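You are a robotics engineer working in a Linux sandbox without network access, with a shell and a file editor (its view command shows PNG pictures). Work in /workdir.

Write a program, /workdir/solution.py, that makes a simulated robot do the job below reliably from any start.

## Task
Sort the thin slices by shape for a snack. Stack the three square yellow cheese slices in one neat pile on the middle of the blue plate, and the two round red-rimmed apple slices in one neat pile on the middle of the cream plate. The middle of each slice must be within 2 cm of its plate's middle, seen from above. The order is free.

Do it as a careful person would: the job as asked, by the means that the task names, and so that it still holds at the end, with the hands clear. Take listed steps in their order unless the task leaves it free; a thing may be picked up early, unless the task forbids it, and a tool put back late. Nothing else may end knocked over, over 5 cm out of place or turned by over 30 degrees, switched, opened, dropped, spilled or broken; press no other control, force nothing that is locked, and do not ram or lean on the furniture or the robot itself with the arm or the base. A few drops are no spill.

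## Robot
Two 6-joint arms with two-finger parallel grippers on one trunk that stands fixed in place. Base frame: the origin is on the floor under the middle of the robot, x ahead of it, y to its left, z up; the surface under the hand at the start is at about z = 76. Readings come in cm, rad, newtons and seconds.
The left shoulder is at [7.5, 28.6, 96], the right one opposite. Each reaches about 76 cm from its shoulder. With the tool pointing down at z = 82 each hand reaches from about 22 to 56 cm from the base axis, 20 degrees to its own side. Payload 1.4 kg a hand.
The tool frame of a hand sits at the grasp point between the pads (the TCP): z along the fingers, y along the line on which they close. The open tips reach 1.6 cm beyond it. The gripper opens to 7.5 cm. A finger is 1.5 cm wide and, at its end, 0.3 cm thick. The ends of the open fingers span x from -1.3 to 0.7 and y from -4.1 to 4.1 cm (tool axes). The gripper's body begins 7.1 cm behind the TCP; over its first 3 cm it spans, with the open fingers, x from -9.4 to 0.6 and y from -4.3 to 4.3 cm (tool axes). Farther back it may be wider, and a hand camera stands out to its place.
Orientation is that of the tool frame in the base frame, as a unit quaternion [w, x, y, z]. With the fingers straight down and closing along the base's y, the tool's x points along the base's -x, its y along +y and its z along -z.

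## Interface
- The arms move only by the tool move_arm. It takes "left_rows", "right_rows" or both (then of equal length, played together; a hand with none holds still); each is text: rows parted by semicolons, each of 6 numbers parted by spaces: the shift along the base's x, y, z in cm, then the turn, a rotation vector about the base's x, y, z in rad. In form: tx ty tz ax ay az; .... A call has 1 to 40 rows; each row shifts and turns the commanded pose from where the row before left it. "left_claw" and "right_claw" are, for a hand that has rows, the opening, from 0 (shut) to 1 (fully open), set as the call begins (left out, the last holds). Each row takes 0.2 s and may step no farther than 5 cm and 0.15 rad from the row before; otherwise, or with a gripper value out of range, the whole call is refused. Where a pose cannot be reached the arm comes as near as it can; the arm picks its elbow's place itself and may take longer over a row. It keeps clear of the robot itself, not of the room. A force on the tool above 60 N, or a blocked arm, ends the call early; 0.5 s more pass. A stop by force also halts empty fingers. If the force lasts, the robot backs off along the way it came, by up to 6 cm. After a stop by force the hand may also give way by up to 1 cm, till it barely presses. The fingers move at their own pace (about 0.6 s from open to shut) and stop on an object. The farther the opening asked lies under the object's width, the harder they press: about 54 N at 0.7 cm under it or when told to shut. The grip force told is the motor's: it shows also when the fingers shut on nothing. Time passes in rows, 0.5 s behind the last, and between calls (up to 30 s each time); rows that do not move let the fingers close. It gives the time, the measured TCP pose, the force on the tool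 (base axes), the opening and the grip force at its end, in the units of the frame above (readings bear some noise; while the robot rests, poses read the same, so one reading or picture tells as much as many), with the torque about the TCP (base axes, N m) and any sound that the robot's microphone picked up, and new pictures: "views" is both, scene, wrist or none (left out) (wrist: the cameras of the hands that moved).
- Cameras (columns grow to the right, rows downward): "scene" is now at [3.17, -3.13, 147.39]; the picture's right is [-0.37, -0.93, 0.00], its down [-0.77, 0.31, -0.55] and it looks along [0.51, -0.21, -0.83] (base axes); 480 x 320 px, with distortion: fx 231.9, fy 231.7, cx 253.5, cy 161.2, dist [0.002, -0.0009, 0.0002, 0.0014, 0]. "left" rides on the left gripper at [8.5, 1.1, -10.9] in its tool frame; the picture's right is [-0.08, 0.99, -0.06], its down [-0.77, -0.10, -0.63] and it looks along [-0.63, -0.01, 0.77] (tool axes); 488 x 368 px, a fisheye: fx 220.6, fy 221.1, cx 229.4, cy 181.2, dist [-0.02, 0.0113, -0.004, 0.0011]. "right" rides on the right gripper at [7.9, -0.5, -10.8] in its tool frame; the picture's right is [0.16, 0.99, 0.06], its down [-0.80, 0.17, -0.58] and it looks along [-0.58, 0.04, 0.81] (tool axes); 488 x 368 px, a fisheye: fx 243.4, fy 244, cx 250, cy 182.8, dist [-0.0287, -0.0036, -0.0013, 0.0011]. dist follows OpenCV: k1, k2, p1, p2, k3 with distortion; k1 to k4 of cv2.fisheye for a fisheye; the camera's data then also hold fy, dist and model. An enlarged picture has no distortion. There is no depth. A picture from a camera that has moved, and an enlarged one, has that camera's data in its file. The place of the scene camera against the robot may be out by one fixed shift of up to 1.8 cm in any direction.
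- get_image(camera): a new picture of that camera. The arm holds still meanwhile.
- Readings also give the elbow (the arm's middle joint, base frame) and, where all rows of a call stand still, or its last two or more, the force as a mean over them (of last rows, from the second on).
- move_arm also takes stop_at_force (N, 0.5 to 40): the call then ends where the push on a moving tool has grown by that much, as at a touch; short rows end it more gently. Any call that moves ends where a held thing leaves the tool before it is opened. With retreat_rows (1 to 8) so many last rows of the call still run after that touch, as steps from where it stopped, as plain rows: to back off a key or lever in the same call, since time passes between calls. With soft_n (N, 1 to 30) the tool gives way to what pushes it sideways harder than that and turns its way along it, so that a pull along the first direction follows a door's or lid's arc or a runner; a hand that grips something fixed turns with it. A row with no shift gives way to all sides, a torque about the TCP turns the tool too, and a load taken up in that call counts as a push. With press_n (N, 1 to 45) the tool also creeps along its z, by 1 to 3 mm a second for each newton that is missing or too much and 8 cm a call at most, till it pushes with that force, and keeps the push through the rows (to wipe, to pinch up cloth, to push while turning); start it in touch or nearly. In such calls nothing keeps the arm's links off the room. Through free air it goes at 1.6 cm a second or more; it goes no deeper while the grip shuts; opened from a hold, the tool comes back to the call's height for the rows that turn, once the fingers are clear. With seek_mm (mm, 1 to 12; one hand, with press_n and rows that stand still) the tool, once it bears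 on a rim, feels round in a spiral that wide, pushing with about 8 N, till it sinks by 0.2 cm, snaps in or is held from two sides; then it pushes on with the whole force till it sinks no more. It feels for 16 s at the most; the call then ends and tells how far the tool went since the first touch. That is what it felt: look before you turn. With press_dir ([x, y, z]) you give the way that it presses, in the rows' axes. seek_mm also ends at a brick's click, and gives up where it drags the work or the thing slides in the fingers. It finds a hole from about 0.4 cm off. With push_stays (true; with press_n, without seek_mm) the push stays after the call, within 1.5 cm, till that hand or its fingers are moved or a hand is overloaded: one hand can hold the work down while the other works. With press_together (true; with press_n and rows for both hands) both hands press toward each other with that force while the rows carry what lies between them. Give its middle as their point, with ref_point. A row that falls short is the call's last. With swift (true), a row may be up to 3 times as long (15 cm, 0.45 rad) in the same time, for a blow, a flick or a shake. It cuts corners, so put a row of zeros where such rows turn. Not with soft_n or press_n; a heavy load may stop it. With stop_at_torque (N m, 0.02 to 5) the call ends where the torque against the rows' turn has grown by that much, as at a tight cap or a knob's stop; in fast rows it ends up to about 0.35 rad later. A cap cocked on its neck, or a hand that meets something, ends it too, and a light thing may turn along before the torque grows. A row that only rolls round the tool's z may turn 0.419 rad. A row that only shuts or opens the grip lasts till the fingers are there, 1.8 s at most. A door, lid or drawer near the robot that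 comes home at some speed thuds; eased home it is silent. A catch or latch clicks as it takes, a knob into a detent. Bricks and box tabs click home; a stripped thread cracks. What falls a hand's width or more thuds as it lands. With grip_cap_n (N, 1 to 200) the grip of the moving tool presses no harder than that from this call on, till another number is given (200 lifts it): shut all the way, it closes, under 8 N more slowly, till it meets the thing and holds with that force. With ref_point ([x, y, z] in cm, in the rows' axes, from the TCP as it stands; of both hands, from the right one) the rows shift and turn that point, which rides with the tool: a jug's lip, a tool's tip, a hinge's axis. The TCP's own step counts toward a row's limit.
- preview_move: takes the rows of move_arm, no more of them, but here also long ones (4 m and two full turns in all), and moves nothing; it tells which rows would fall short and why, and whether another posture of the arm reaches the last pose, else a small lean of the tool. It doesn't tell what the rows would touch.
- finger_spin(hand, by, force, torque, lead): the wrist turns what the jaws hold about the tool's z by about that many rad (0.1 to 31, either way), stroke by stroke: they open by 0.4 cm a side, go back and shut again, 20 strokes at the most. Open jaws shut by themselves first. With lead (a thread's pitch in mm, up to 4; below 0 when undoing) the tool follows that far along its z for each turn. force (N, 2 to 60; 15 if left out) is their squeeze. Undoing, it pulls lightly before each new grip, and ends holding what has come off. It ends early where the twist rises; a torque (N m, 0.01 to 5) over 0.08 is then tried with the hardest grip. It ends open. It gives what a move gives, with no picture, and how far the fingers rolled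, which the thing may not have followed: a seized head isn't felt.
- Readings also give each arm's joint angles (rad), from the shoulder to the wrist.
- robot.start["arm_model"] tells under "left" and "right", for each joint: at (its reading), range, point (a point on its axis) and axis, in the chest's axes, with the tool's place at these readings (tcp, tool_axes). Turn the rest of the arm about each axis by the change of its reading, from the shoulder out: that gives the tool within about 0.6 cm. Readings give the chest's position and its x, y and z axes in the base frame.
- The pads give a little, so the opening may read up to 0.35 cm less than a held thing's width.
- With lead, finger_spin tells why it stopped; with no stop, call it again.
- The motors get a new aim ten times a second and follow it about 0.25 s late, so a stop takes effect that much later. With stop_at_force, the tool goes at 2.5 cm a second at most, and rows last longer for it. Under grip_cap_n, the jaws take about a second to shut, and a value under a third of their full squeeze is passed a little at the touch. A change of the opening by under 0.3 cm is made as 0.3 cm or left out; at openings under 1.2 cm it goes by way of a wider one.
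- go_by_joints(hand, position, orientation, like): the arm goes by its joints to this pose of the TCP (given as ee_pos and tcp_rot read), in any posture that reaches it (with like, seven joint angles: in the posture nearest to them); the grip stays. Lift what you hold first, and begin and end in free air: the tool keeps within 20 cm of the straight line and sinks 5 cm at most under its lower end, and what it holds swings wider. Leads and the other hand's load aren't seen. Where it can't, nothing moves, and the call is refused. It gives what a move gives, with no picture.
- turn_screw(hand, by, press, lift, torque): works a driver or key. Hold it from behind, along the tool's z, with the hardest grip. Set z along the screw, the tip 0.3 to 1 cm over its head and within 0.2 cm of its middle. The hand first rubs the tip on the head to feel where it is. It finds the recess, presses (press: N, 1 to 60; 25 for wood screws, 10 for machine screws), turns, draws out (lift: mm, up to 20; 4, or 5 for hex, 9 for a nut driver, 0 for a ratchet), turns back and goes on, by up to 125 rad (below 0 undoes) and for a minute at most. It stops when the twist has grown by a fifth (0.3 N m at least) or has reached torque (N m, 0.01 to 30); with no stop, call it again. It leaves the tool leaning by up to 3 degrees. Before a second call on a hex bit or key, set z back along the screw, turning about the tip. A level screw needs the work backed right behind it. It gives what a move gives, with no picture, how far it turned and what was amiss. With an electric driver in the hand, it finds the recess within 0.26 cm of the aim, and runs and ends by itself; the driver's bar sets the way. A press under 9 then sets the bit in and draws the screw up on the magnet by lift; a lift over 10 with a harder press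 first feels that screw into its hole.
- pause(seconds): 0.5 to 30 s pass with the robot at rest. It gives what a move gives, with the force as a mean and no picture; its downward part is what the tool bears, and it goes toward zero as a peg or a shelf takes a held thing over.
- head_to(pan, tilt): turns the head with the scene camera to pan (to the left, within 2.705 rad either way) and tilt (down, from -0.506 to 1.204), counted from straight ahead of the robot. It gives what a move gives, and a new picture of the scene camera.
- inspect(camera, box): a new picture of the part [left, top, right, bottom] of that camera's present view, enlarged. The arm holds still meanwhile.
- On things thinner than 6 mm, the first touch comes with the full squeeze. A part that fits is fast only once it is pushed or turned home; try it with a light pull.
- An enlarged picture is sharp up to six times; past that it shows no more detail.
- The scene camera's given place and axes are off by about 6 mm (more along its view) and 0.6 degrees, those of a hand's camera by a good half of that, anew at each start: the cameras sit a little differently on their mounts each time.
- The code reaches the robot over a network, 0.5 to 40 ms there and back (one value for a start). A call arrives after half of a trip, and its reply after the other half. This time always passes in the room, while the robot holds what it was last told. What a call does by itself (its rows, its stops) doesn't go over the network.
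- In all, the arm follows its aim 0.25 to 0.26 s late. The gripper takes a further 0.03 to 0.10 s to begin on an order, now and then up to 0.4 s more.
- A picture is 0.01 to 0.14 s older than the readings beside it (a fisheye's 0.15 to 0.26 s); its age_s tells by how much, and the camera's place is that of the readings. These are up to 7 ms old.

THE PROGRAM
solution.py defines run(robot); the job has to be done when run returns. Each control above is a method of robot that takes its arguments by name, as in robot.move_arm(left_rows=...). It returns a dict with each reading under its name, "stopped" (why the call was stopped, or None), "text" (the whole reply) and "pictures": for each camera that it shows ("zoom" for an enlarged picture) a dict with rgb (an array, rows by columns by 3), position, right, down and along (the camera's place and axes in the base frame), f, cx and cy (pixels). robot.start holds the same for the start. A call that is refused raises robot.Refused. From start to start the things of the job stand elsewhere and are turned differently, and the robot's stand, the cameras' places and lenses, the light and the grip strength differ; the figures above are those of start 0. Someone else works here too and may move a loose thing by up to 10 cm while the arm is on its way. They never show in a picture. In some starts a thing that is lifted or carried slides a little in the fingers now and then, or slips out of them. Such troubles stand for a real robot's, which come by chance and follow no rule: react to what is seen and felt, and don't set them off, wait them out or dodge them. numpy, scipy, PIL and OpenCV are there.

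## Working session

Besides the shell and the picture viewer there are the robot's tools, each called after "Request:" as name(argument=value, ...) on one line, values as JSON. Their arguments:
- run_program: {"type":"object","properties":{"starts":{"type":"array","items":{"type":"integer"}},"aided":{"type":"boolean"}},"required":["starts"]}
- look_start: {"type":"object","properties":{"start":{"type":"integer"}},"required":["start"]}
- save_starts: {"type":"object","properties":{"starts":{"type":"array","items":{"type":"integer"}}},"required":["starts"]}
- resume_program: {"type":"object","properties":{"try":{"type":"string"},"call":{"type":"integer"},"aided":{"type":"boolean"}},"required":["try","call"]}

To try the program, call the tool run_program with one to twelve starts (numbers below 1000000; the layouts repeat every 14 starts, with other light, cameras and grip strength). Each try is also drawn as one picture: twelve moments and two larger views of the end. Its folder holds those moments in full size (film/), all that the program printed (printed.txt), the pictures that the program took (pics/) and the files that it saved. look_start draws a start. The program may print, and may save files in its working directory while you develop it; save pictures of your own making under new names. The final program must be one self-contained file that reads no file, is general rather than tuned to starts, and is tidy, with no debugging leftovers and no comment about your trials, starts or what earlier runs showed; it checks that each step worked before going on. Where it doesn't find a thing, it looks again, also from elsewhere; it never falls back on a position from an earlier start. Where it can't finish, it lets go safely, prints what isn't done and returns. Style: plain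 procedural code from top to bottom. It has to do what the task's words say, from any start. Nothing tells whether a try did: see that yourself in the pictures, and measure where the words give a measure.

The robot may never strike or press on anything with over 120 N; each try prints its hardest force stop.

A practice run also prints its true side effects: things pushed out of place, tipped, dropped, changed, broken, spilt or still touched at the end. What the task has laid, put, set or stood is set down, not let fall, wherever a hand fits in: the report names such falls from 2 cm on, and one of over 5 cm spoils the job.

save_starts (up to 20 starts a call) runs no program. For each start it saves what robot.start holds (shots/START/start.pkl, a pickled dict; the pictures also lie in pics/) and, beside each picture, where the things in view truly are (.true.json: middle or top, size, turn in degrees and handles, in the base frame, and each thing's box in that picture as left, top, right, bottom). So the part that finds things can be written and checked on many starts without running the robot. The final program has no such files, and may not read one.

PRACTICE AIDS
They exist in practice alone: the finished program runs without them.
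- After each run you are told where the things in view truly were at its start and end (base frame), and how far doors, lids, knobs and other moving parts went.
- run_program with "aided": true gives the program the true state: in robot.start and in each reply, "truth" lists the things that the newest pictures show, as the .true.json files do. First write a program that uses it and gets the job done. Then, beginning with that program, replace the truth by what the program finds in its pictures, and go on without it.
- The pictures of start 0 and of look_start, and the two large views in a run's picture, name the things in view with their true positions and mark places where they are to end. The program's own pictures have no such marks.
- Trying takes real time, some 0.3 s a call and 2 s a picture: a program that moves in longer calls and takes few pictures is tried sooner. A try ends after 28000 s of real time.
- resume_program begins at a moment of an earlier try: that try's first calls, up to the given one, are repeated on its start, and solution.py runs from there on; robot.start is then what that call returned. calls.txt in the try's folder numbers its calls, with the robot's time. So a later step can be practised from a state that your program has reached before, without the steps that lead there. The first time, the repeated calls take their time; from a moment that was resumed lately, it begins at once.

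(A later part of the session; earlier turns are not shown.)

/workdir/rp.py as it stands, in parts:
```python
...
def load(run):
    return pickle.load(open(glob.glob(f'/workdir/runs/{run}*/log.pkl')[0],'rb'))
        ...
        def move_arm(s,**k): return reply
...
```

```bash
cd /workdir && grep -n -B3 -A14 "GRIP" exp.py | head -60; cp solution.py old/solution_dev_v2.py; cat > solution.py <<'E'
def run(robot):
    Z='0 0 0 0 0 0'
    def mv(n=1,**k):
        o=robot.move_arm(right_rows='; '.join([Z]*n),**k); 
        s='%.1fs %.2f %.1fN'%(o['time_s']-T[0],o['right_width'],o['right_finger_force']); T[0]=o['time_s']; return s
    T=[robot.start['time_s']]
    for cap,pre in [(1,None),(2,None),(2,6.8),(3,None),(3,6.8),(4,None),(4,6.8),(5,6.8),(5,None)]:
        for i in range(7):
            out=[mv(3,right_claw=1.0,grip_cap_n=5)]
            if pre: out.append(mv(2,right_claw=pre/7.5,grip_cap_n=cap))
            out.append(mv(right_claw=0.0,grip_cap_n=cap)); out.append(mv())
            print(cap,pre,' | '.join(out))
    mv(3,right_claw=1.0,grip_cap_n=5)
E
```

```text
48-                        for i in range(3):
49-                            t0=_T[0]; play_rows(arm,[arm['aim']],**({'grip_cap_n':cap,arm['hand']+'_claw':claw} if i==0 else {}))
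50-                            out.append('%.1fs %.2f %.1fN'%(_T[0]-t0,arm['width']-W,_LOG[-1][2][arm['hand']+'_finger_force']))
51:                        print('GRIP',t['kind'],W,'mode',mode,'dz %.2f'%(arm['read'][0][2]-z),' | '.join(out))
52-                        play_rows(arm,[arm['aim']],**{arm['hand']+'_claw':1})
53-        rise(arm,HOVER)
54-    for arm in arms: park(arm)
```

Request:
resume_program(try="013_start12", call=19)

```text
start 12: the program ran to its end; ended at 299 s after 218 calls; force stops 0; side effects: none; picture: runs/014_start12/film.png
truly, at the start (base frame, cm): raclette cheese slice middle [47.2, 20.5, 76.3], turned 24.0 degrees; side plate middle [58.3, 2.6, 77.0], turned -169.0 degrees; raclette cheese slice middle [31.9, -5.9, 76.3], turned 30.0 degrees; raclette cheese slice middle [39.5, -28.0, 76.3], turned 102.0 degrees; apple slice middle [42.6, 4.3, 76.4], turned -30.0 degrees; side plate middle [56.0, -21.1, 77.0], turned 176.0 degrees; apple slice middle [34.4, -16.2, 76.4], turned 147.0 degrees
truly, at the end (base frame, cm): raclette cheese slice middle [47.2, 20.5, 76.3], turned 24.0 degrees; side plate middle [58.3, 2.6, 77.0], turned -169.0 degrees; raclette cheese slice middle [31.9, -5.9, 76.3], turned 30.0 degrees; raclette cheese slice middle [39.5, -28.0, 76.3], turned 102.0 degrees; apple slice middle [42.9, 4.9, 76.4], turned -31.0 degrees; side plate middle [56.0, -21.1, 77.0], turned 176.0 degrees; apple slice middle [34.4, -16.2, 76.4], turned 147.0 degrees
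 6.04 1.9N | 0.7s 6.04 2.2N
3 None 1.4s 7.50 0.0N | 1.5s 6.04 1.5N | 0.7s 6.04 2.3N
3 None 1.4s 7.50 0.0N | 1.7s 6.04 2.3N | 0.8s 6.04 2.5N
3 None 1.3s 7.50 0.1N | 1.8s 6.04 3.0N | 0.7s 6.04 2.1N
3 6.8 1.4s 7.50 0.1N | 1.1s 6.63 0.1N | 1.2s 5.83 9.6N | 1.2s 5.87 6.1N
3 6.8 1.4s 7.47 0.1N | 0.9s 6.87 0.0N | 1.4s 5.96 3.7N | 0.7s 5.96 4.3N
3 6.8 1.3s 7.50 0.0N | 1.2s 6.61 0.0N | 1.1s 6.04 2.3N | 0.8s 6.04 1.7N
3 6.8 1.3s 7.50 0.1N | 1.2s 6.90 0.1N | 1.3s 5.97 3.4N | 0.7s 5.97 3.4N
3 6.8 1.4s 7.47 0.1N | 1.1s 6.76 0.0N | 1.2s 5.96 4.0N | 0.7s 5.96 4.1N
3 6.8 1.4s 7.50 0.2N | 1.1s 6.63 0.1N | 1.2s 5.87 11.1N | 1.3s 5.85 6.1N
3 6.8 1.2s 7.46 0.1N | 1.1s 6.76 0.0N | 1.2s 5.85 8.6N | 1.2s 5.87 6.3N
4 None 1.4s 7.46 0.1N | 1.5s 6.01 2.5N | 0.7s 6.01 2.1N
4 None 1.4s 7.50 0.2N | 1.7s 5.83 10.0N | 1.3s 5.83 7.5N
4 None 1.3s 7.50 0.1N | 1.6s 5.85 11.6N | 1.3s 5.83 8.0N
4 None 1.3s 7.50 0.0N | 1.6s 5.87 10.7N | 1.3s 5.83 7.6N
4 None 1.2s 7.50 0.1N | 1.7s 5.80 9.4N | 1.3s 5.83 7.5N
4 None 1.3s 7.50 0.1N | 1.8s 5.80 9.3N | 1.2s 5.83 7.4N
4 None 1.4s 7.50 0.0N | 1.7s 5.80 9.6N | 1.3s 5.83 7.5N
4 6.8 1.3s 7.50 0.0N | 1.2s 6.91 0.1N | 1.1s 5.89 6.0N | 0.7s 5.89 5.8N
4 6.8 1.6s 7.48 0.1N | 1.1s 6.90 0.1N | 1.4s 5.96 3.8N | 0.7s 5.97 4.0N
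4 6.8 1.4s 7.47 0.1N | 1.1s 6.87 0.1N | 1.4s 5.96 4.0N | 0.7s 5.96 4.3N
4 6.8 1.4s 7.50 0.0N | 1.1s 6.90 0.0N | 1.3s 5.80 9.4N | 1.3s 5.83 8.1N
4 6.8 1.3s 7.50 0.1N | 1.2s 6.90 0.1N | 1.3s 5.88 13.0N | 1.3s 5.83 7.7N
4 6.8 1.3s 7.50 0.0N | 1.2s 6.91 0.1N | 1.3s 5.80 8.7N | 1.3s 5.83 8.0N
4 6.8 1.3s 7.50 0.1N | 1.2s 6.90 0.0N | 1.1s 5.83 10.6N | 1.3s 5.83 7.6N
5 6.8 1.4s 7.50 0.1N | 1.1s 6.90 0.0N | 1.3s 5.82 9.6N | 0.8s 5.80 9.0N
5 6.8 1.3s 7.50 0.2N | 1.2s 6.90 0.1N | 1.3s 5.96 3.2N | 0.8s 5.96 3.2N
5 6.8 1.3s 7.46 0.1N | 1.2s 6.85 0.1N | 1.1s 5.82 10.0N | 0.8s 5.79 9.1N
5 6.8 1.3s 7.48 0.0N | 1.2s 6.91 0.1N | 1.1s 5.89 5.6N | 0.7s 5.89 5.7N
5 6.8 1.4s 7.48 0.1N | 1.1s 6.88 0.1N | 1.4s 5.80 9.9N | 0.7s 5.79 9.3N
5 6.8 1.4s 7.48 0.1N | 0.9s 6.88 0.1N | 1.6s 5.87 6.2N | 0.7s 5.87 5.9N
5 6.8 1.3s 7.47 0.1N | 1.0s 6.87 0.1N | 1.3s 5.94 3.8N | 0.8s 5.96 4.1N
5 None 1.3s 7.50 0.1N | 1.8s 5.80 9.0N | 0.7s 5.79 9.0N
5 None 1.4s 7.48 0.1N | 1.5s 5.87 5.8N | 0.7s 5.87 6.3N
5 None 1.4s 7.47 0.0N | 1.7s 5.80 10.0N | 1.4s 5.82 8.3N
5 None 1.3s 7.50 0.1N | 1.6s 5.88 5.8N | 0.7s 5.88 5.9N
5 None 1.4s 7.48 0.2N | 1.7s 5.79 8.9N | 0.8s 5.79 8.6N
5 None 1.3s 7.48 0.0N | 1.9s 5.87 6.3N | 0.8s 5.87 6.0N
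5 None 1.3s 7.46 0.2N | 1.7s 5.80 9.3N | 0.7s 5.79 9.1N
```

```bash
cd /workdir && head -32 runs/014_start12/printed.txt
```

```text
1 None 1.2s 7.50 0.1N | 1.5s 6.04 1.7N | 0.7s 6.04 1.8N
1 None 1.4s 7.50 0.0N | 1.7s 6.04 2.6N | 0.8s 6.04 1.9N
1 None 1.3s 7.50 0.0N | 1.8s 6.04 2.6N | 0.7s 6.04 2.5N
1 None 1.4s 7.50 0.0N | 1.5s 6.04 2.5N | 0.8s 6.04 2.8N
1 None 1.3s 7.50 0.1N | 1.7s 6.04 2.6N | 0.8s 6.04 2.6N
1 None 1.3s 7.50 0.0N | 1.8s 6.04 1.9N | 0.7s 6.04 2.2N
1 None 1.4s 7.50 0.0N | 1.5s 6.04 2.4N | 0.7s 6.04 2.2N
2 None 1.4s 7.50 0.0N | 1.7s 6.04 2.4N | 0.8s 6.04 2.2N
2 None 1.3s 7.50 0.1N | 1.8s 6.04 2.0N | 0.7s 6.04 2.7N
2 None 1.4s 7.50 0.1N | 1.5s 6.04 1.6N | 0.8s 6.04 2.0N
2 None 1.1s 7.50 0.1N | 1.7s 6.04 1.3N | 0.8s 6.04 2.2N
2 None 1.3s 7.50 0.1N | 1.8s 6.04 2.1N | 0.7s 6.04 1.8N
2 None 1.4s 7.50 0.0N | 1.7s 6.04 1.9N | 0.8s 6.04 2.1N
2 None 1.3s 7.50 0.1N | 1.7s 6.04 2.4N | 0.8s 6.04 2.0N
2 6.8 1.3s 7.50 0.0N | 1.2s 6.61 0.0N | 1.3s 6.01 2.9N | 0.8s 6.01 2.9N
2 6.8 1.3s 7.50 0.0N | 1.3s 6.60 0.1N | 1.3s 6.04 2.3N | 0.8s 6.04 2.3N
2 6.8 1.5s 7.50 0.0N | 1.1s 6.60 0.0N | 1.2s 5.97 3.6N | 0.7s 5.97 3.3N
2 6.8 1.4s 7.47 0.1N | 1.1s 6.87 0.0N | 1.4s 6.01 2.4N | 0.7s 6.01 2.9N
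2 6.8 1.4s 7.50 0.1N | 1.7s 6.60 0.1N | 1.1s 5.97 3.8N | 0.8s 5.97 3.6N
2 6.8 1.3s 7.47 0.1N | 1.2s 6.76 0.1N | 1.1s 5.96 4.4N | 0.7s 5.96 4.5N
2 6.8 1.4s 7.46 0.0N | 1.1s 6.87 0.1N | 1.2s 6.03 1.7N | 0.7s 6.03 2.6N
3 None 1.4s 7.50 0.1N | 1.5s 5.92 12.9N | 1.3s 5.67 21.1N
3 None 1.4s 7.48 0.0N | 1.5s 6.04 2.4N | 0.7s 6.04 2.0N
3 None 1.4s 7.50 0.1N | 1.7s 6.04 2.1N | 0.8s 6.04 2.2N
3 None 1.3s 7.50 0.0N | 1.8s 6.04 1.9N | 0.7s 6.04 2.2N
3 None 1.4s 7.50 0.0N | 1.5s 6.04 1.5N | 0.7s 6.04 2.3N
3 None 1.4s 7.50 0.0N | 1.7s 6.04 2.3N | 0.8s 6.04 2.5N
3 None 1.3s 7.50 0.1N | 1.8s 6.04 3.0N | 0.7s 6.04 2.1N
3 6.8 1.4s 7.50 0.1N | 1.1s 6.63 0.1N | 1.2s 5.83 9.6N | 1.2s 5.87 6.1N
3 6.8 1.4s 7.47 0.1N | 0.9s 6.87 0.0N | 1.4s 5.96 3.7N | 0.7s 5.96 4.3N
3 6.8 1.3s 7.50 0.0N | 1.2s 6.61 0.0N | 1.1s 6.04 2.3N | 0.8s 6.04 1.7N
3 6.8 1.3s 7.50 0.1N | 1.2s 6.90 0.1N | 1.3s 5.97 3.4N | 0.7s 5.97 3.4N
```

```bash
cd /workdir && sed -n 36,53p exp.py; sed -n 50,66p runs/010_start3/printed.txt | cut -c1-200;  sed -n 24,34p runs/010_start2/printed.txt | cut -c1-200; python3 - <<'E'
import pickle
for r in ('010_start3','010_start2'):
    LOG,LK=pickle.load(open(f'/workdir/runs/{r}/log.pkl','rb'))
    print(r)
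    for i,(n,k,o) in enumerate(LOG):
        h='left' if 'left_rows' in k else 'right'
        if n=='move_arm' and 5.5<o[h+'_width']<6.3 and (o[h+'_width']>5.85 or o[h+'_width']<5.63 or 'sound' in o['text'].lower()):
            print(i,o['time_s'],{a:b for a,b in k.items() if 'rows' not in a},o[h+'_width'],o[h+'_finger_force'],[l for l in o['text'].split('\n') if not l.startswith(('left','right','chest','head','truth','time'))])
E
```

```text
            if thing is None: ok=False; break
        if ok:
            touch(arm); things=look(arm,things); thing=found_again(things,thing,5)
            if thing:
                pos,rot=tool_pose(arm); tips=pos+np.array([[.68,3.9,1.53],[.68,-3.9,1.53]])@rot.T
                print('CONTACT',len(_LOG)-1,t['kind'],arm['hand'],'pitch %.0f'%np.degrees(p),tips[:,2]-(virt(thing)['pos'][2]-HEIGHT[virt(thing)['kind']]),tips[:,2])
                if not isplate:
                    z=arm['read'][0][2]; g=grasp_pose(thing,h,p); g=(np.r_[g[0][:2],pos[2]+.25],g[1]); settle(arm,g)
                    W=6.4 if t['kind']=='apple' else (5.8 if abs(thing['rot'][:,0]@rot[:,1])>.7 else 5.2)
                    for mode in range(4):
                        claw,cap=[(0,5),((W-.45)/7.5,5),((W-.35)/7.5,200),(0,3)][mode]
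                        out=[]
                        for i in range(3):
                            t0=_T[0]; play_rows(arm,[arm['aim']],**({'grip_cap_n':cap,arm['hand']+'_claw':claw} if i==0 else {}))
                            out.append('%.1fs %.2f %.1fN'%(_T[0]-t0,arm['width']-W,_LOG[-1][2][arm['hand']+'_finger_force']))
                        print('GRIP',t['kind'],W,'mode',mode,'dz %.2f'%(arm['read'][0][2]-z),' | '.join(out))
                        play_rows(arm,[arm['aim']],**{arm['hand']+'_claw':1})
        rise(arm,HOVER)
       ch(35.3,-17.5,0.80 y8 t0 s1.00 v0.5 r20) ap(30.8,-5.3,0.99 y0 t0 s1.00 v1.0 r21) ch(34.0,3.3,0.96 y171 t0 s1.00 v1.0 r28) cr(49.1,-9.4,2.15 y0 t0 s1.00 v0.5 r30) ch(37.3,22.8,0.80 y142 t0 s1.00
 look 126 166s r tip [30.67 -5.58  1.65] hd 60 pt 20 off -75.97 skew [-2.34  1.33] w 7.50 
       ap(30.7,-5.2,0.89 y0 t0 s1.00 v1.0 r15) ch(33.9,3.4,0.82 y171 t0 s1.00 v1.0 r23) ch(37.4,22.1,0.80 y51 t0 s0.96 v0.7 r42)
 look 130 171s r tip [30.47 -5.54  0.74] hd 60 pt 20 off -76.02 skew [-2.37  1.17] w 7.50 
       ch(33.8,3.3,0.84 y171 t0 s1.00 v1.0 r23) ap(30.7,-5.2,0.87 y0 t0 s1.00 v1.0 r15) ch(37.3,22.1,0.80 y51 t0 s0.96 v0.8 r41)
  touch 0.31/2.5 0.14/1.4 0.15/2.2 0.05/4.5 0.04/5.9 0.03/6.1 0.00/7.9
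 look 138 178s r tip [30.51 -5.51  0.22] hd 60 pt 20 off -75.96 skew [-2.32  1.09] w 7.49 
       ch(33.9,3.3,0.83 y171 t0 s1.00 v1.0 r22) ap(30.7,-5.3,0.87 y0 t0 s1.00 v1.0 r14) ch(37.4,22.1,0.80 y51 t0 s0.96 v0.7 r41) ch(44.1,-9.6,2.00 y175 t0 s0.76 v0.7 r16)
CONTACT 138 apple right pitch 20 [0.23 0.26] [0.2  0.23]
GRIP apple 6.4 mode 0 dz 0.29 1.7s -0.39 4.8N | 0.7s -0.39 4.9N | 0.7s -0.39 4.9N
   !! 147 move_arm stopped in row 1 (right hand): the held thing left the tool; the commanded pose is now the measured one time_s: 189.8 | left_ee_pos: [25.16, 44.75, 96.91] | left_tcp_rot: [-0.007, -
GRIP apple 6.4 mode 1 dz 0.34 1.8s -0.49 9.2N | 1.5s -0.44 0.1N | 0.7s -0.44 0.1N
GRIP apple 6.4 mode 2 dz 0.34 0.9s -0.34 0.1N | 0.7s -0.34 0.0N | 0.7s -0.34 0.1N
GRIP apple 6.4 mode 3 dz 0.34 1.9s -0.79 3.2N | 0.7s -0.79 3.3N | 0.7s -0.79 3.6N
==  cream right [30. 25.]
 look 162 207s r tip [50.16 -9.63  8.21] hd 31 pt 25 off -75.84 skew [-1.66  1.74] w 7.50 
       cr(50.1,-8.2,2.10 y0 t0 s1.00 v0.9 r19) bl(53.9,14.9,2.15 y0 t0 s0.82 v0.7 r33)
  touch 0.41/1.7 0.31/2.4 0.18/3.2 0.05/1.6 0.01/3.0 0.00/3.8 0.00/5.8
 look 57 76s l tip [33.32  7.11  0.26] hd -60 pt 20 off -75.22 skew [ 0.15 -1.5 ] w 7.44 
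       ap(33.5,6.9,0.92 y0 t0 s0.98 v1.0 r15) ch(24.6,0.8,0.78 y70 t0 s0.98 v1.0 r19)
CONTACT 57 apple left pitch 20 [0.23 0.25] [0.25 0.27]
GRIP apple 6.4 mode 0 dz 0.29 1.7s -0.41 4.8N | 0.7s -0.41 4.1N | 0.8s -0.41 4.8N
GRIP apple 6.4 mode 1 dz 0.29 1.8s -0.41 4.4N | 0.7s -0.41 3.8N | 0.7s -0.41 4.5N
   !! 70 move_arm stopped in row 1 (left hand): the held thing left the tool; the commanded pose is now the measured one time_s: 90.9 | left_ee_pos: [33.32, 7.24, 77.43] | left_tcp_rot: [0.139, 0.492,
GRIP apple 6.4 mode 2 dz 0.28 1.5s -0.37 0.1N | 0.7s -0.37 0.0N | 0.7s -0.37 0.1N
GRIP apple 6.4 mode 3 dz 0.27 2.1s -0.70 8.2N | 1.3s -0.70 6.8N | 0.8s -0.70 6.7N
==  blue left [-30.  25.]
 look 82 106s l tip [50.24  5.6   8.37] hd -31 pt 25 off -74.81 skew [ 0.46 -0.66] w 7.51 
010_start3
142 184.2 {'grip_cap_n': 5, 'right_claw': 0} 6.01 4.8 []
143 184.9 {} 6.01 4.9 []
144 185.6 {} 6.01 4.9 []
146 188.3 {'grip_cap_n': 5, 'right_claw': 0.7933333333333333} 5.91 9.2 []
147 189.8 {} 5.96 0.1 ['stopped in row 1 (right hand): the held thing left the tool; the commanded pose is now the measured one']
148 190.5 {} 5.96 0.1 []
150 192.3 {'grip_cap_n': 200, 'right_claw': 0.8066666666666668} 6.06 0.1 []
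151 193.0 {} 6.06 0.0 []
152 193.7 {} 6.06 0.1 []
154 196.6 {'grip_cap_n': 3, 'right_claw': 0} 5.61 3.2 []
155 197.3 {} 5.61 3.3 []
156 198.0 {} 5.61 3.6 []
010_start2
62 83.0 {'grip_cap_n': 5, 'left_claw': 0} 5.99 4.8 []
63 83.7 {} 5.99 4.1 []
64 84.5 {} 5.99 4.8 []
66 87.0 {'grip_cap_n': 5, 'left_claw': 0.7933333333333333} 5.99 4.4 []
67 87.7 {} 5.99 3.8 []
68 88.4 {} 5.99 4.5 []
70 90.9 {'grip_cap_n': 200, 'left_claw': 0.8066666666666668} 6.03 0.1 ['stopped in row 1 (left hand): the held thing left the tool; the commanded pose is now the measured one']
71 91.6 {} 6.03 0.0 []
72 92.3 {} 6.03 0.1 []
120 164.3 {'grip_cap_n': 5, 'right_claw': 0} 6.07 4.0 []
121 165.0 {} 6.07 4.0 []
122 165.7 {} 6.07 3.7 []
124 168.2 {'grip_cap_n': 5, 'right_claw': 0.7933333333333333} 6.07 3.6 []
125 168.9 {} 6.07 3.6 []
126 169.7 {} 6.07 3.9 []
128 172.2 {'grip_cap_n': 200, 'right_claw': 0.8066666666666668} 6.03 5.4 ['stopped in row 1 (right hand): the held thing left the tool; the commanded pose is now the measured one']
129 173.0 {} 6.03 4.7 []
130 173.7 {} 6.03 4.8 []
132 176.2 {'grip_cap_n': 3, 'right_claw': 0} 6.1 3.6 []
133 176.9 {} 6.1 4.4 []
134 177.7 {} 6.1 4.2 []
```

```bash
cd /workdir && cat > solution.py <<'E'
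import cv2
def run(robot):
    Z='0 0 0 0 0 0'
    def mv(n=1,**k):
        o=robot.move_arm(right_rows='; '.join([Z]*n),**k); 
        s='%.1fs %.2f %.1fN'%(o['time_s']-T[0],o['right_width'],o['right_finger_force'])+(' STOP' if o['stopped'] else ''); T[0]=o['time_s']; return s
    def pic(n): cv2.imwrite(n+'.png',robot.inspect(camera='right',box=[150,80,350,230])['pictures']['zoom']['rgb'][:,:,::-1])
    T=[robot.start['time_s']]
    pic('a')
    for cap,claw,n in [(1,0,14),(1,5.7,14),(2,5.7,14)]:
        for i in range(n):
            out=[mv(3,right_claw=1.0,grip_cap_n=5)]
            out.append(mv(right_claw=claw/7.5,grip_cap_n=cap)); out.append(mv())
            if i==0 and claw==0: pic('b')
            out.append(mv(grip_cap_n=4)); out.append(mv())
            if i==0 and claw==0: pic('c')
            print(cap,claw,' | '.join(out))
    print(mv(right_claw=0,grip_cap_n=9),mv()); pic('d')
    mv(3,right_claw=1.0,grip_cap_n=5)
E
```

```text
(no output)
```

Request:
resume_program(try="013_start12", call=19)

```text
start 12: the program ran to its end; ended at 265 s after 217 calls; force stops 0; side effects: apple slice broken; picture: runs/015_start12/film.png
truly, at the start (base frame, cm): raclette cheese slice middle [47.2, 20.5, 76.3], turned 24.0 degrees; side plate middle [58.3, 2.6, 77.0], turned -169.0 degrees; raclette cheese slice middle [31.9, -5.9, 76.3], turned 30.0 degrees; raclette cheese slice middle [39.5, -28.0, 76.3], turned 102.0 degrees; apple slice middle [42.6, 4.3, 76.4], turned -30.0 degrees; side plate middle [56.0, -21.1, 77.0], turned 176.0 degrees; apple slice middle [34.4, -16.2, 76.4], turned 147.0 degrees
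truly, at the end (base frame, cm): raclette cheese slice middle [47.2, 20.5, 76.3], turned 24.0 degrees; side plate middle [58.3, 2.6, 77.0], turned -169.0 degrees; raclette cheese slice middle [31.9, -5.9, 76.3], turned 30.0 degrees; raclette cheese slice middle [39.5, -28.0, 76.3], turned 102.0 degrees; apple slice middle [42.7, 4.7, 76.4], turned -31.0 degrees; side plate middle [56.0, -21.1, 77.0], turned 176.0 degrees; apple slice middle [34.4, -16.2, 76.4], turned 147.0 degrees
6.04 2.1N | 0.8s 6.04 2.4N | 1.2s 5.71 52.4N | 0.9s 5.69 0.0N STOP
1 5.7 1.4s 7.48 0.0N | 1.9s 5.61 1.0N | 0.8s 5.61 0.9N | 0.7s 5.61 1.2N | 0.7s 5.61 1.1N
1 5.7 1.4s 7.50 0.1N | 1.7s 5.70 0.0N | 0.8s 5.70 0.0N | 0.7s 5.70 0.1N | 0.8s 5.70 0.1N
1 5.7 1.3s 7.50 0.1N | 1.8s 5.70 0.2N | 0.7s 5.70 0.0N | 0.8s 5.70 0.0N | 0.7s 5.70 0.0N
1 5.7 1.3s 7.50 0.1N | 1.8s 5.70 0.1N | 0.7s 5.70 0.0N | 0.8s 5.70 0.0N | 0.7s 5.70 0.0N
1 5.7 1.4s 7.50 0.0N | 1.7s 5.70 0.0N | 0.7s 5.70 0.1N | 0.8s 5.70 0.0N | 0.7s 5.70 0.0N
1 5.7 1.4s 7.50 0.0N | 1.5s 5.70 0.1N | 0.8s 5.70 0.0N | 0.7s 5.70 0.1N | 0.8s 5.70 0.0N
1 5.7 1.3s 7.50 0.0N | 1.8s 5.70 0.0N | 0.7s 5.70 0.1N | 0.8s 5.70 0.1N | 0.7s 5.70 0.0N
1 5.7 1.3s 7.50 0.1N | 1.8s 5.70 0.0N | 0.7s 5.70 0.3N | 0.8s 5.70 0.1N | 0.7s 5.70 0.1N
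1 5.7 1.4s 7.50 0.1N | 1.5s 5.71 0.0N | 0.7s 5.71 0.0N | 0.8s 5.71 0.0N | 0.7s 5.71 0.1N
1 5.7 1.4s 7.50 0.1N | 1.7s 5.70 0.0N | 0.8s 5.70 0.2N | 0.7s 5.70 0.0N | 0.8s 5.70 0.0N
1 5.7 1.3s 7.50 0.0N | 1.8s 5.70 0.1N | 0.7s 5.70 0.1N | 0.8s 5.70 0.0N | 0.7s 5.70 0.0N
1 5.7 1.3s 7.50 0.0N | 1.8s 5.70 0.0N | 0.7s 5.70 0.0N | 0.8s 5.70 0.2N | 0.7s 5.70 0.0N
1 5.7 1.4s 7.50 0.0N | 1.7s 5.70 0.1N | 0.8s 5.70 0.1N | 0.7s 5.70 0.1N | 0.7s 5.70 0.0N
2 5.7 1.4s 7.50 0.0N | 1.5s 5.70 0.0N | 0.8s 5.70 0.0N | 0.7s 5.70 0.1N | 0.8s 5.70 0.2N
2 5.7 1.3s 7.50 0.0N | 1.8s 5.70 0.0N | 0.7s 5.70 0.1N | 0.7s 5.70 0.0N | 0.8s 5.70 0.1N
2 5.7 1.3s 7.50 0.0N | 1.8s 5.70 0.1N | 0.7s 5.70 0.1N | 0.8s 5.70 0.0N | 0.7s 5.70 0.0N
2 5.7 1.4s 7.50 0.1N | 1.7s 5.70 0.1N | 0.8s 5.70 0.0N | 0.7s 5.70 0.1N | 0.7s 5.70 0.0N
2 5.7 1.4s 7.50 0.1N | 1.5s 5.70 0.1N | 0.8s 5.70 0.0N | 0.7s 5.70 0.1N | 0.8s 5.70 0.0N
2 5.7 1.3s 7.50 0.0N | 1.8s 5.70 0.1N | 0.7s 5.70 0.0N | 0.7s 5.70 0.0N | 0.8s 5.70 0.1N
2 5.7 1.3s 7.50 0.2N | 1.6s 5.70 0.1N | 0.7s 5.70 0.1N | 0.8s 5.70 0.0N | 0.7s 5.70 0.1N
2 5.7 1.4s 7.50 0.1N | 1.7s 5.70 0.0N | 0.8s 5.70 0.1N | 0.7s 5.70 0.1N | 0.7s 5.70 0.0N
2 5.7 1.4s 7.50 0.0N | 1.7s 5.70 0.0N | 0.8s 5.70 0.1N | 0.7s 5.70 0.1N | 0.8s 5.70 0.0N
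2 5.7 1.5s 7.50 0.1N | 1.6s 5.70 0.0N | 0.7s 5.70 0.1N | 0.8s 5.70 0.1N | 0.7s 5.70 0.0N
2 5.7 1.3s 7.50 0.0N | 1.6s 5.71 0.0N | 0.7s 5.71 0.0N | 0.8s 5.71 0.0N | 0.7s 5.71 0.1N
2 5.7 1.4s 7.50 0.0N | 1.5s 5.70 0.1N | 0.8s 5.70 0.0N | 0.7s 5.70 0.1N | 0.7s 5.70 0.1N
2 5.7 1.4s 7.50 0.1N | 1.5s 5.70 0.0N | 0.8s 5.70 0.1N | 0.7s 5.70 0.1N | 0.8s 5.70 0.0N
2 5.7 1.3s 7.50 0.0N | 1.8s 5.70 0.0N | 0.7s 5.70 0.0N | 0.8s 5.70 0.0N | 0.7s 5.70 0.0N
1.4s 5.35 8.9N 0.8s 5.35 8.9N
```

```bash
cd /workdir && head -17 runs/015_start12/printed.txt; python3 -c "
import cv2,numpy as np
ims=[cv2.imread(f'runs/015_start12/{n}.png') for n in 'abcd']; print(ims[0].shape)
cv2.imwrite('o.png',np.vstack([np.hstack(ims[:2]),np.hstack(ims[2:])]))"
```

```text
1 0 1.2s 7.50 0.2N | 1.7s 6.04 2.3N | 0.8s 6.04 2.3N | 1.3s 5.80 6.1N | 0.8s 5.83 7.9N
1 0 1.3s 7.50 0.1N | 1.8s 6.04 2.3N | 0.7s 6.04 2.6N | 1.3s 5.83 8.9N | 0.7s 5.87 7.1N
1 0 1.4s 7.46 0.1N | 1.7s 6.01 3.4N | 0.8s 6.01 2.3N | 0.7s 6.01 3.3N | 0.8s 6.01 3.3N
1 0 1.3s 7.50 0.0N | 1.7s 6.04 1.9N | 0.8s 6.04 2.4N | 1.2s 5.96 4.7N | 0.8s 5.96 4.7N
1 0 1.3s 7.50 0.0N | 1.8s 6.04 2.1N | 0.7s 6.04 2.4N | 1.3s 5.76 18.9N | 0.7s 5.83 8.4N
1 0 1.4s 7.50 0.0N | 1.7s 6.04 2.4N | 0.8s 6.04 2.0N | 1.2s 5.83 7.9N | 0.8s 5.83 7.9N
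1 0 1.3s 7.50 0.1N | 1.8s 6.04 2.5N | 0.7s 6.04 2.2N | 1.3s 5.71 15.8N | 0.7s 5.83 8.1N
1 0 1.3s 7.50 0.0N | 1.8s 6.04 2.6N | 0.7s 6.04 2.0N | 1.3s 5.96 4.6N | 0.7s 5.96 4.2N
1 0 1.4s 7.50 0.0N | 1.7s 6.04 2.1N | 0.8s 6.04 2.2N | 1.2s 5.74 1.9N | 1.3s 5.83 8.1N
1 0 1.3s 7.50 0.0N | 1.6s 6.04 1.6N | 0.7s 6.04 1.5N | 1.3s 5.96 4.3N | 0.7s 5.96 4.7N
1 0 1.4s 7.46 0.0N | 1.7s 6.01 2.9N | 0.7s 6.01 3.2N | 0.8s 6.01 3.1N | 0.7s 6.01 2.8N
1 0 1.4s 7.50 0.0N | 1.7s 6.04 2.5N | 0.8s 6.04 2.6N | 1.2s 5.83 9.3N | 0.8s 5.87 6.5N
1 0 1.3s 7.46 0.0N | 1.8s 6.01 3.2N | 0.7s 6.01 3.0N | 0.8s 6.01 3.0N | 0.7s 6.01 3.0N
1 0 1.3s 7.50 0.1N | 1.8s 6.04 2.4N | 0.7s 6.04 2.0N | 1.4s 5.94 4.5N | 0.7s 5.94 4.5N
1 5.7 1.4s 7.50 0.0N | 1.7s 6.04 2.1N | 0.8s 6.04 2.4N | 1.2s 5.71 52.4N | 0.9s 5.69 0.0N STOP
1 5.7 1.4s 7.48 0.0N | 1.9s 5.61 1.0N | 0.8s 5.61 0.9N | 0.7s 5.61 1.2N | 0.7s 5.61 1.1N
1 5.7 1.4s 7.50 0.1N | 1.7s 5.70 0.0N | 0.8s 5.70 0.0N | 0.7s 5.70 0.1N | 0.8s 5.70 0.1N
(488, 488, 3)
```

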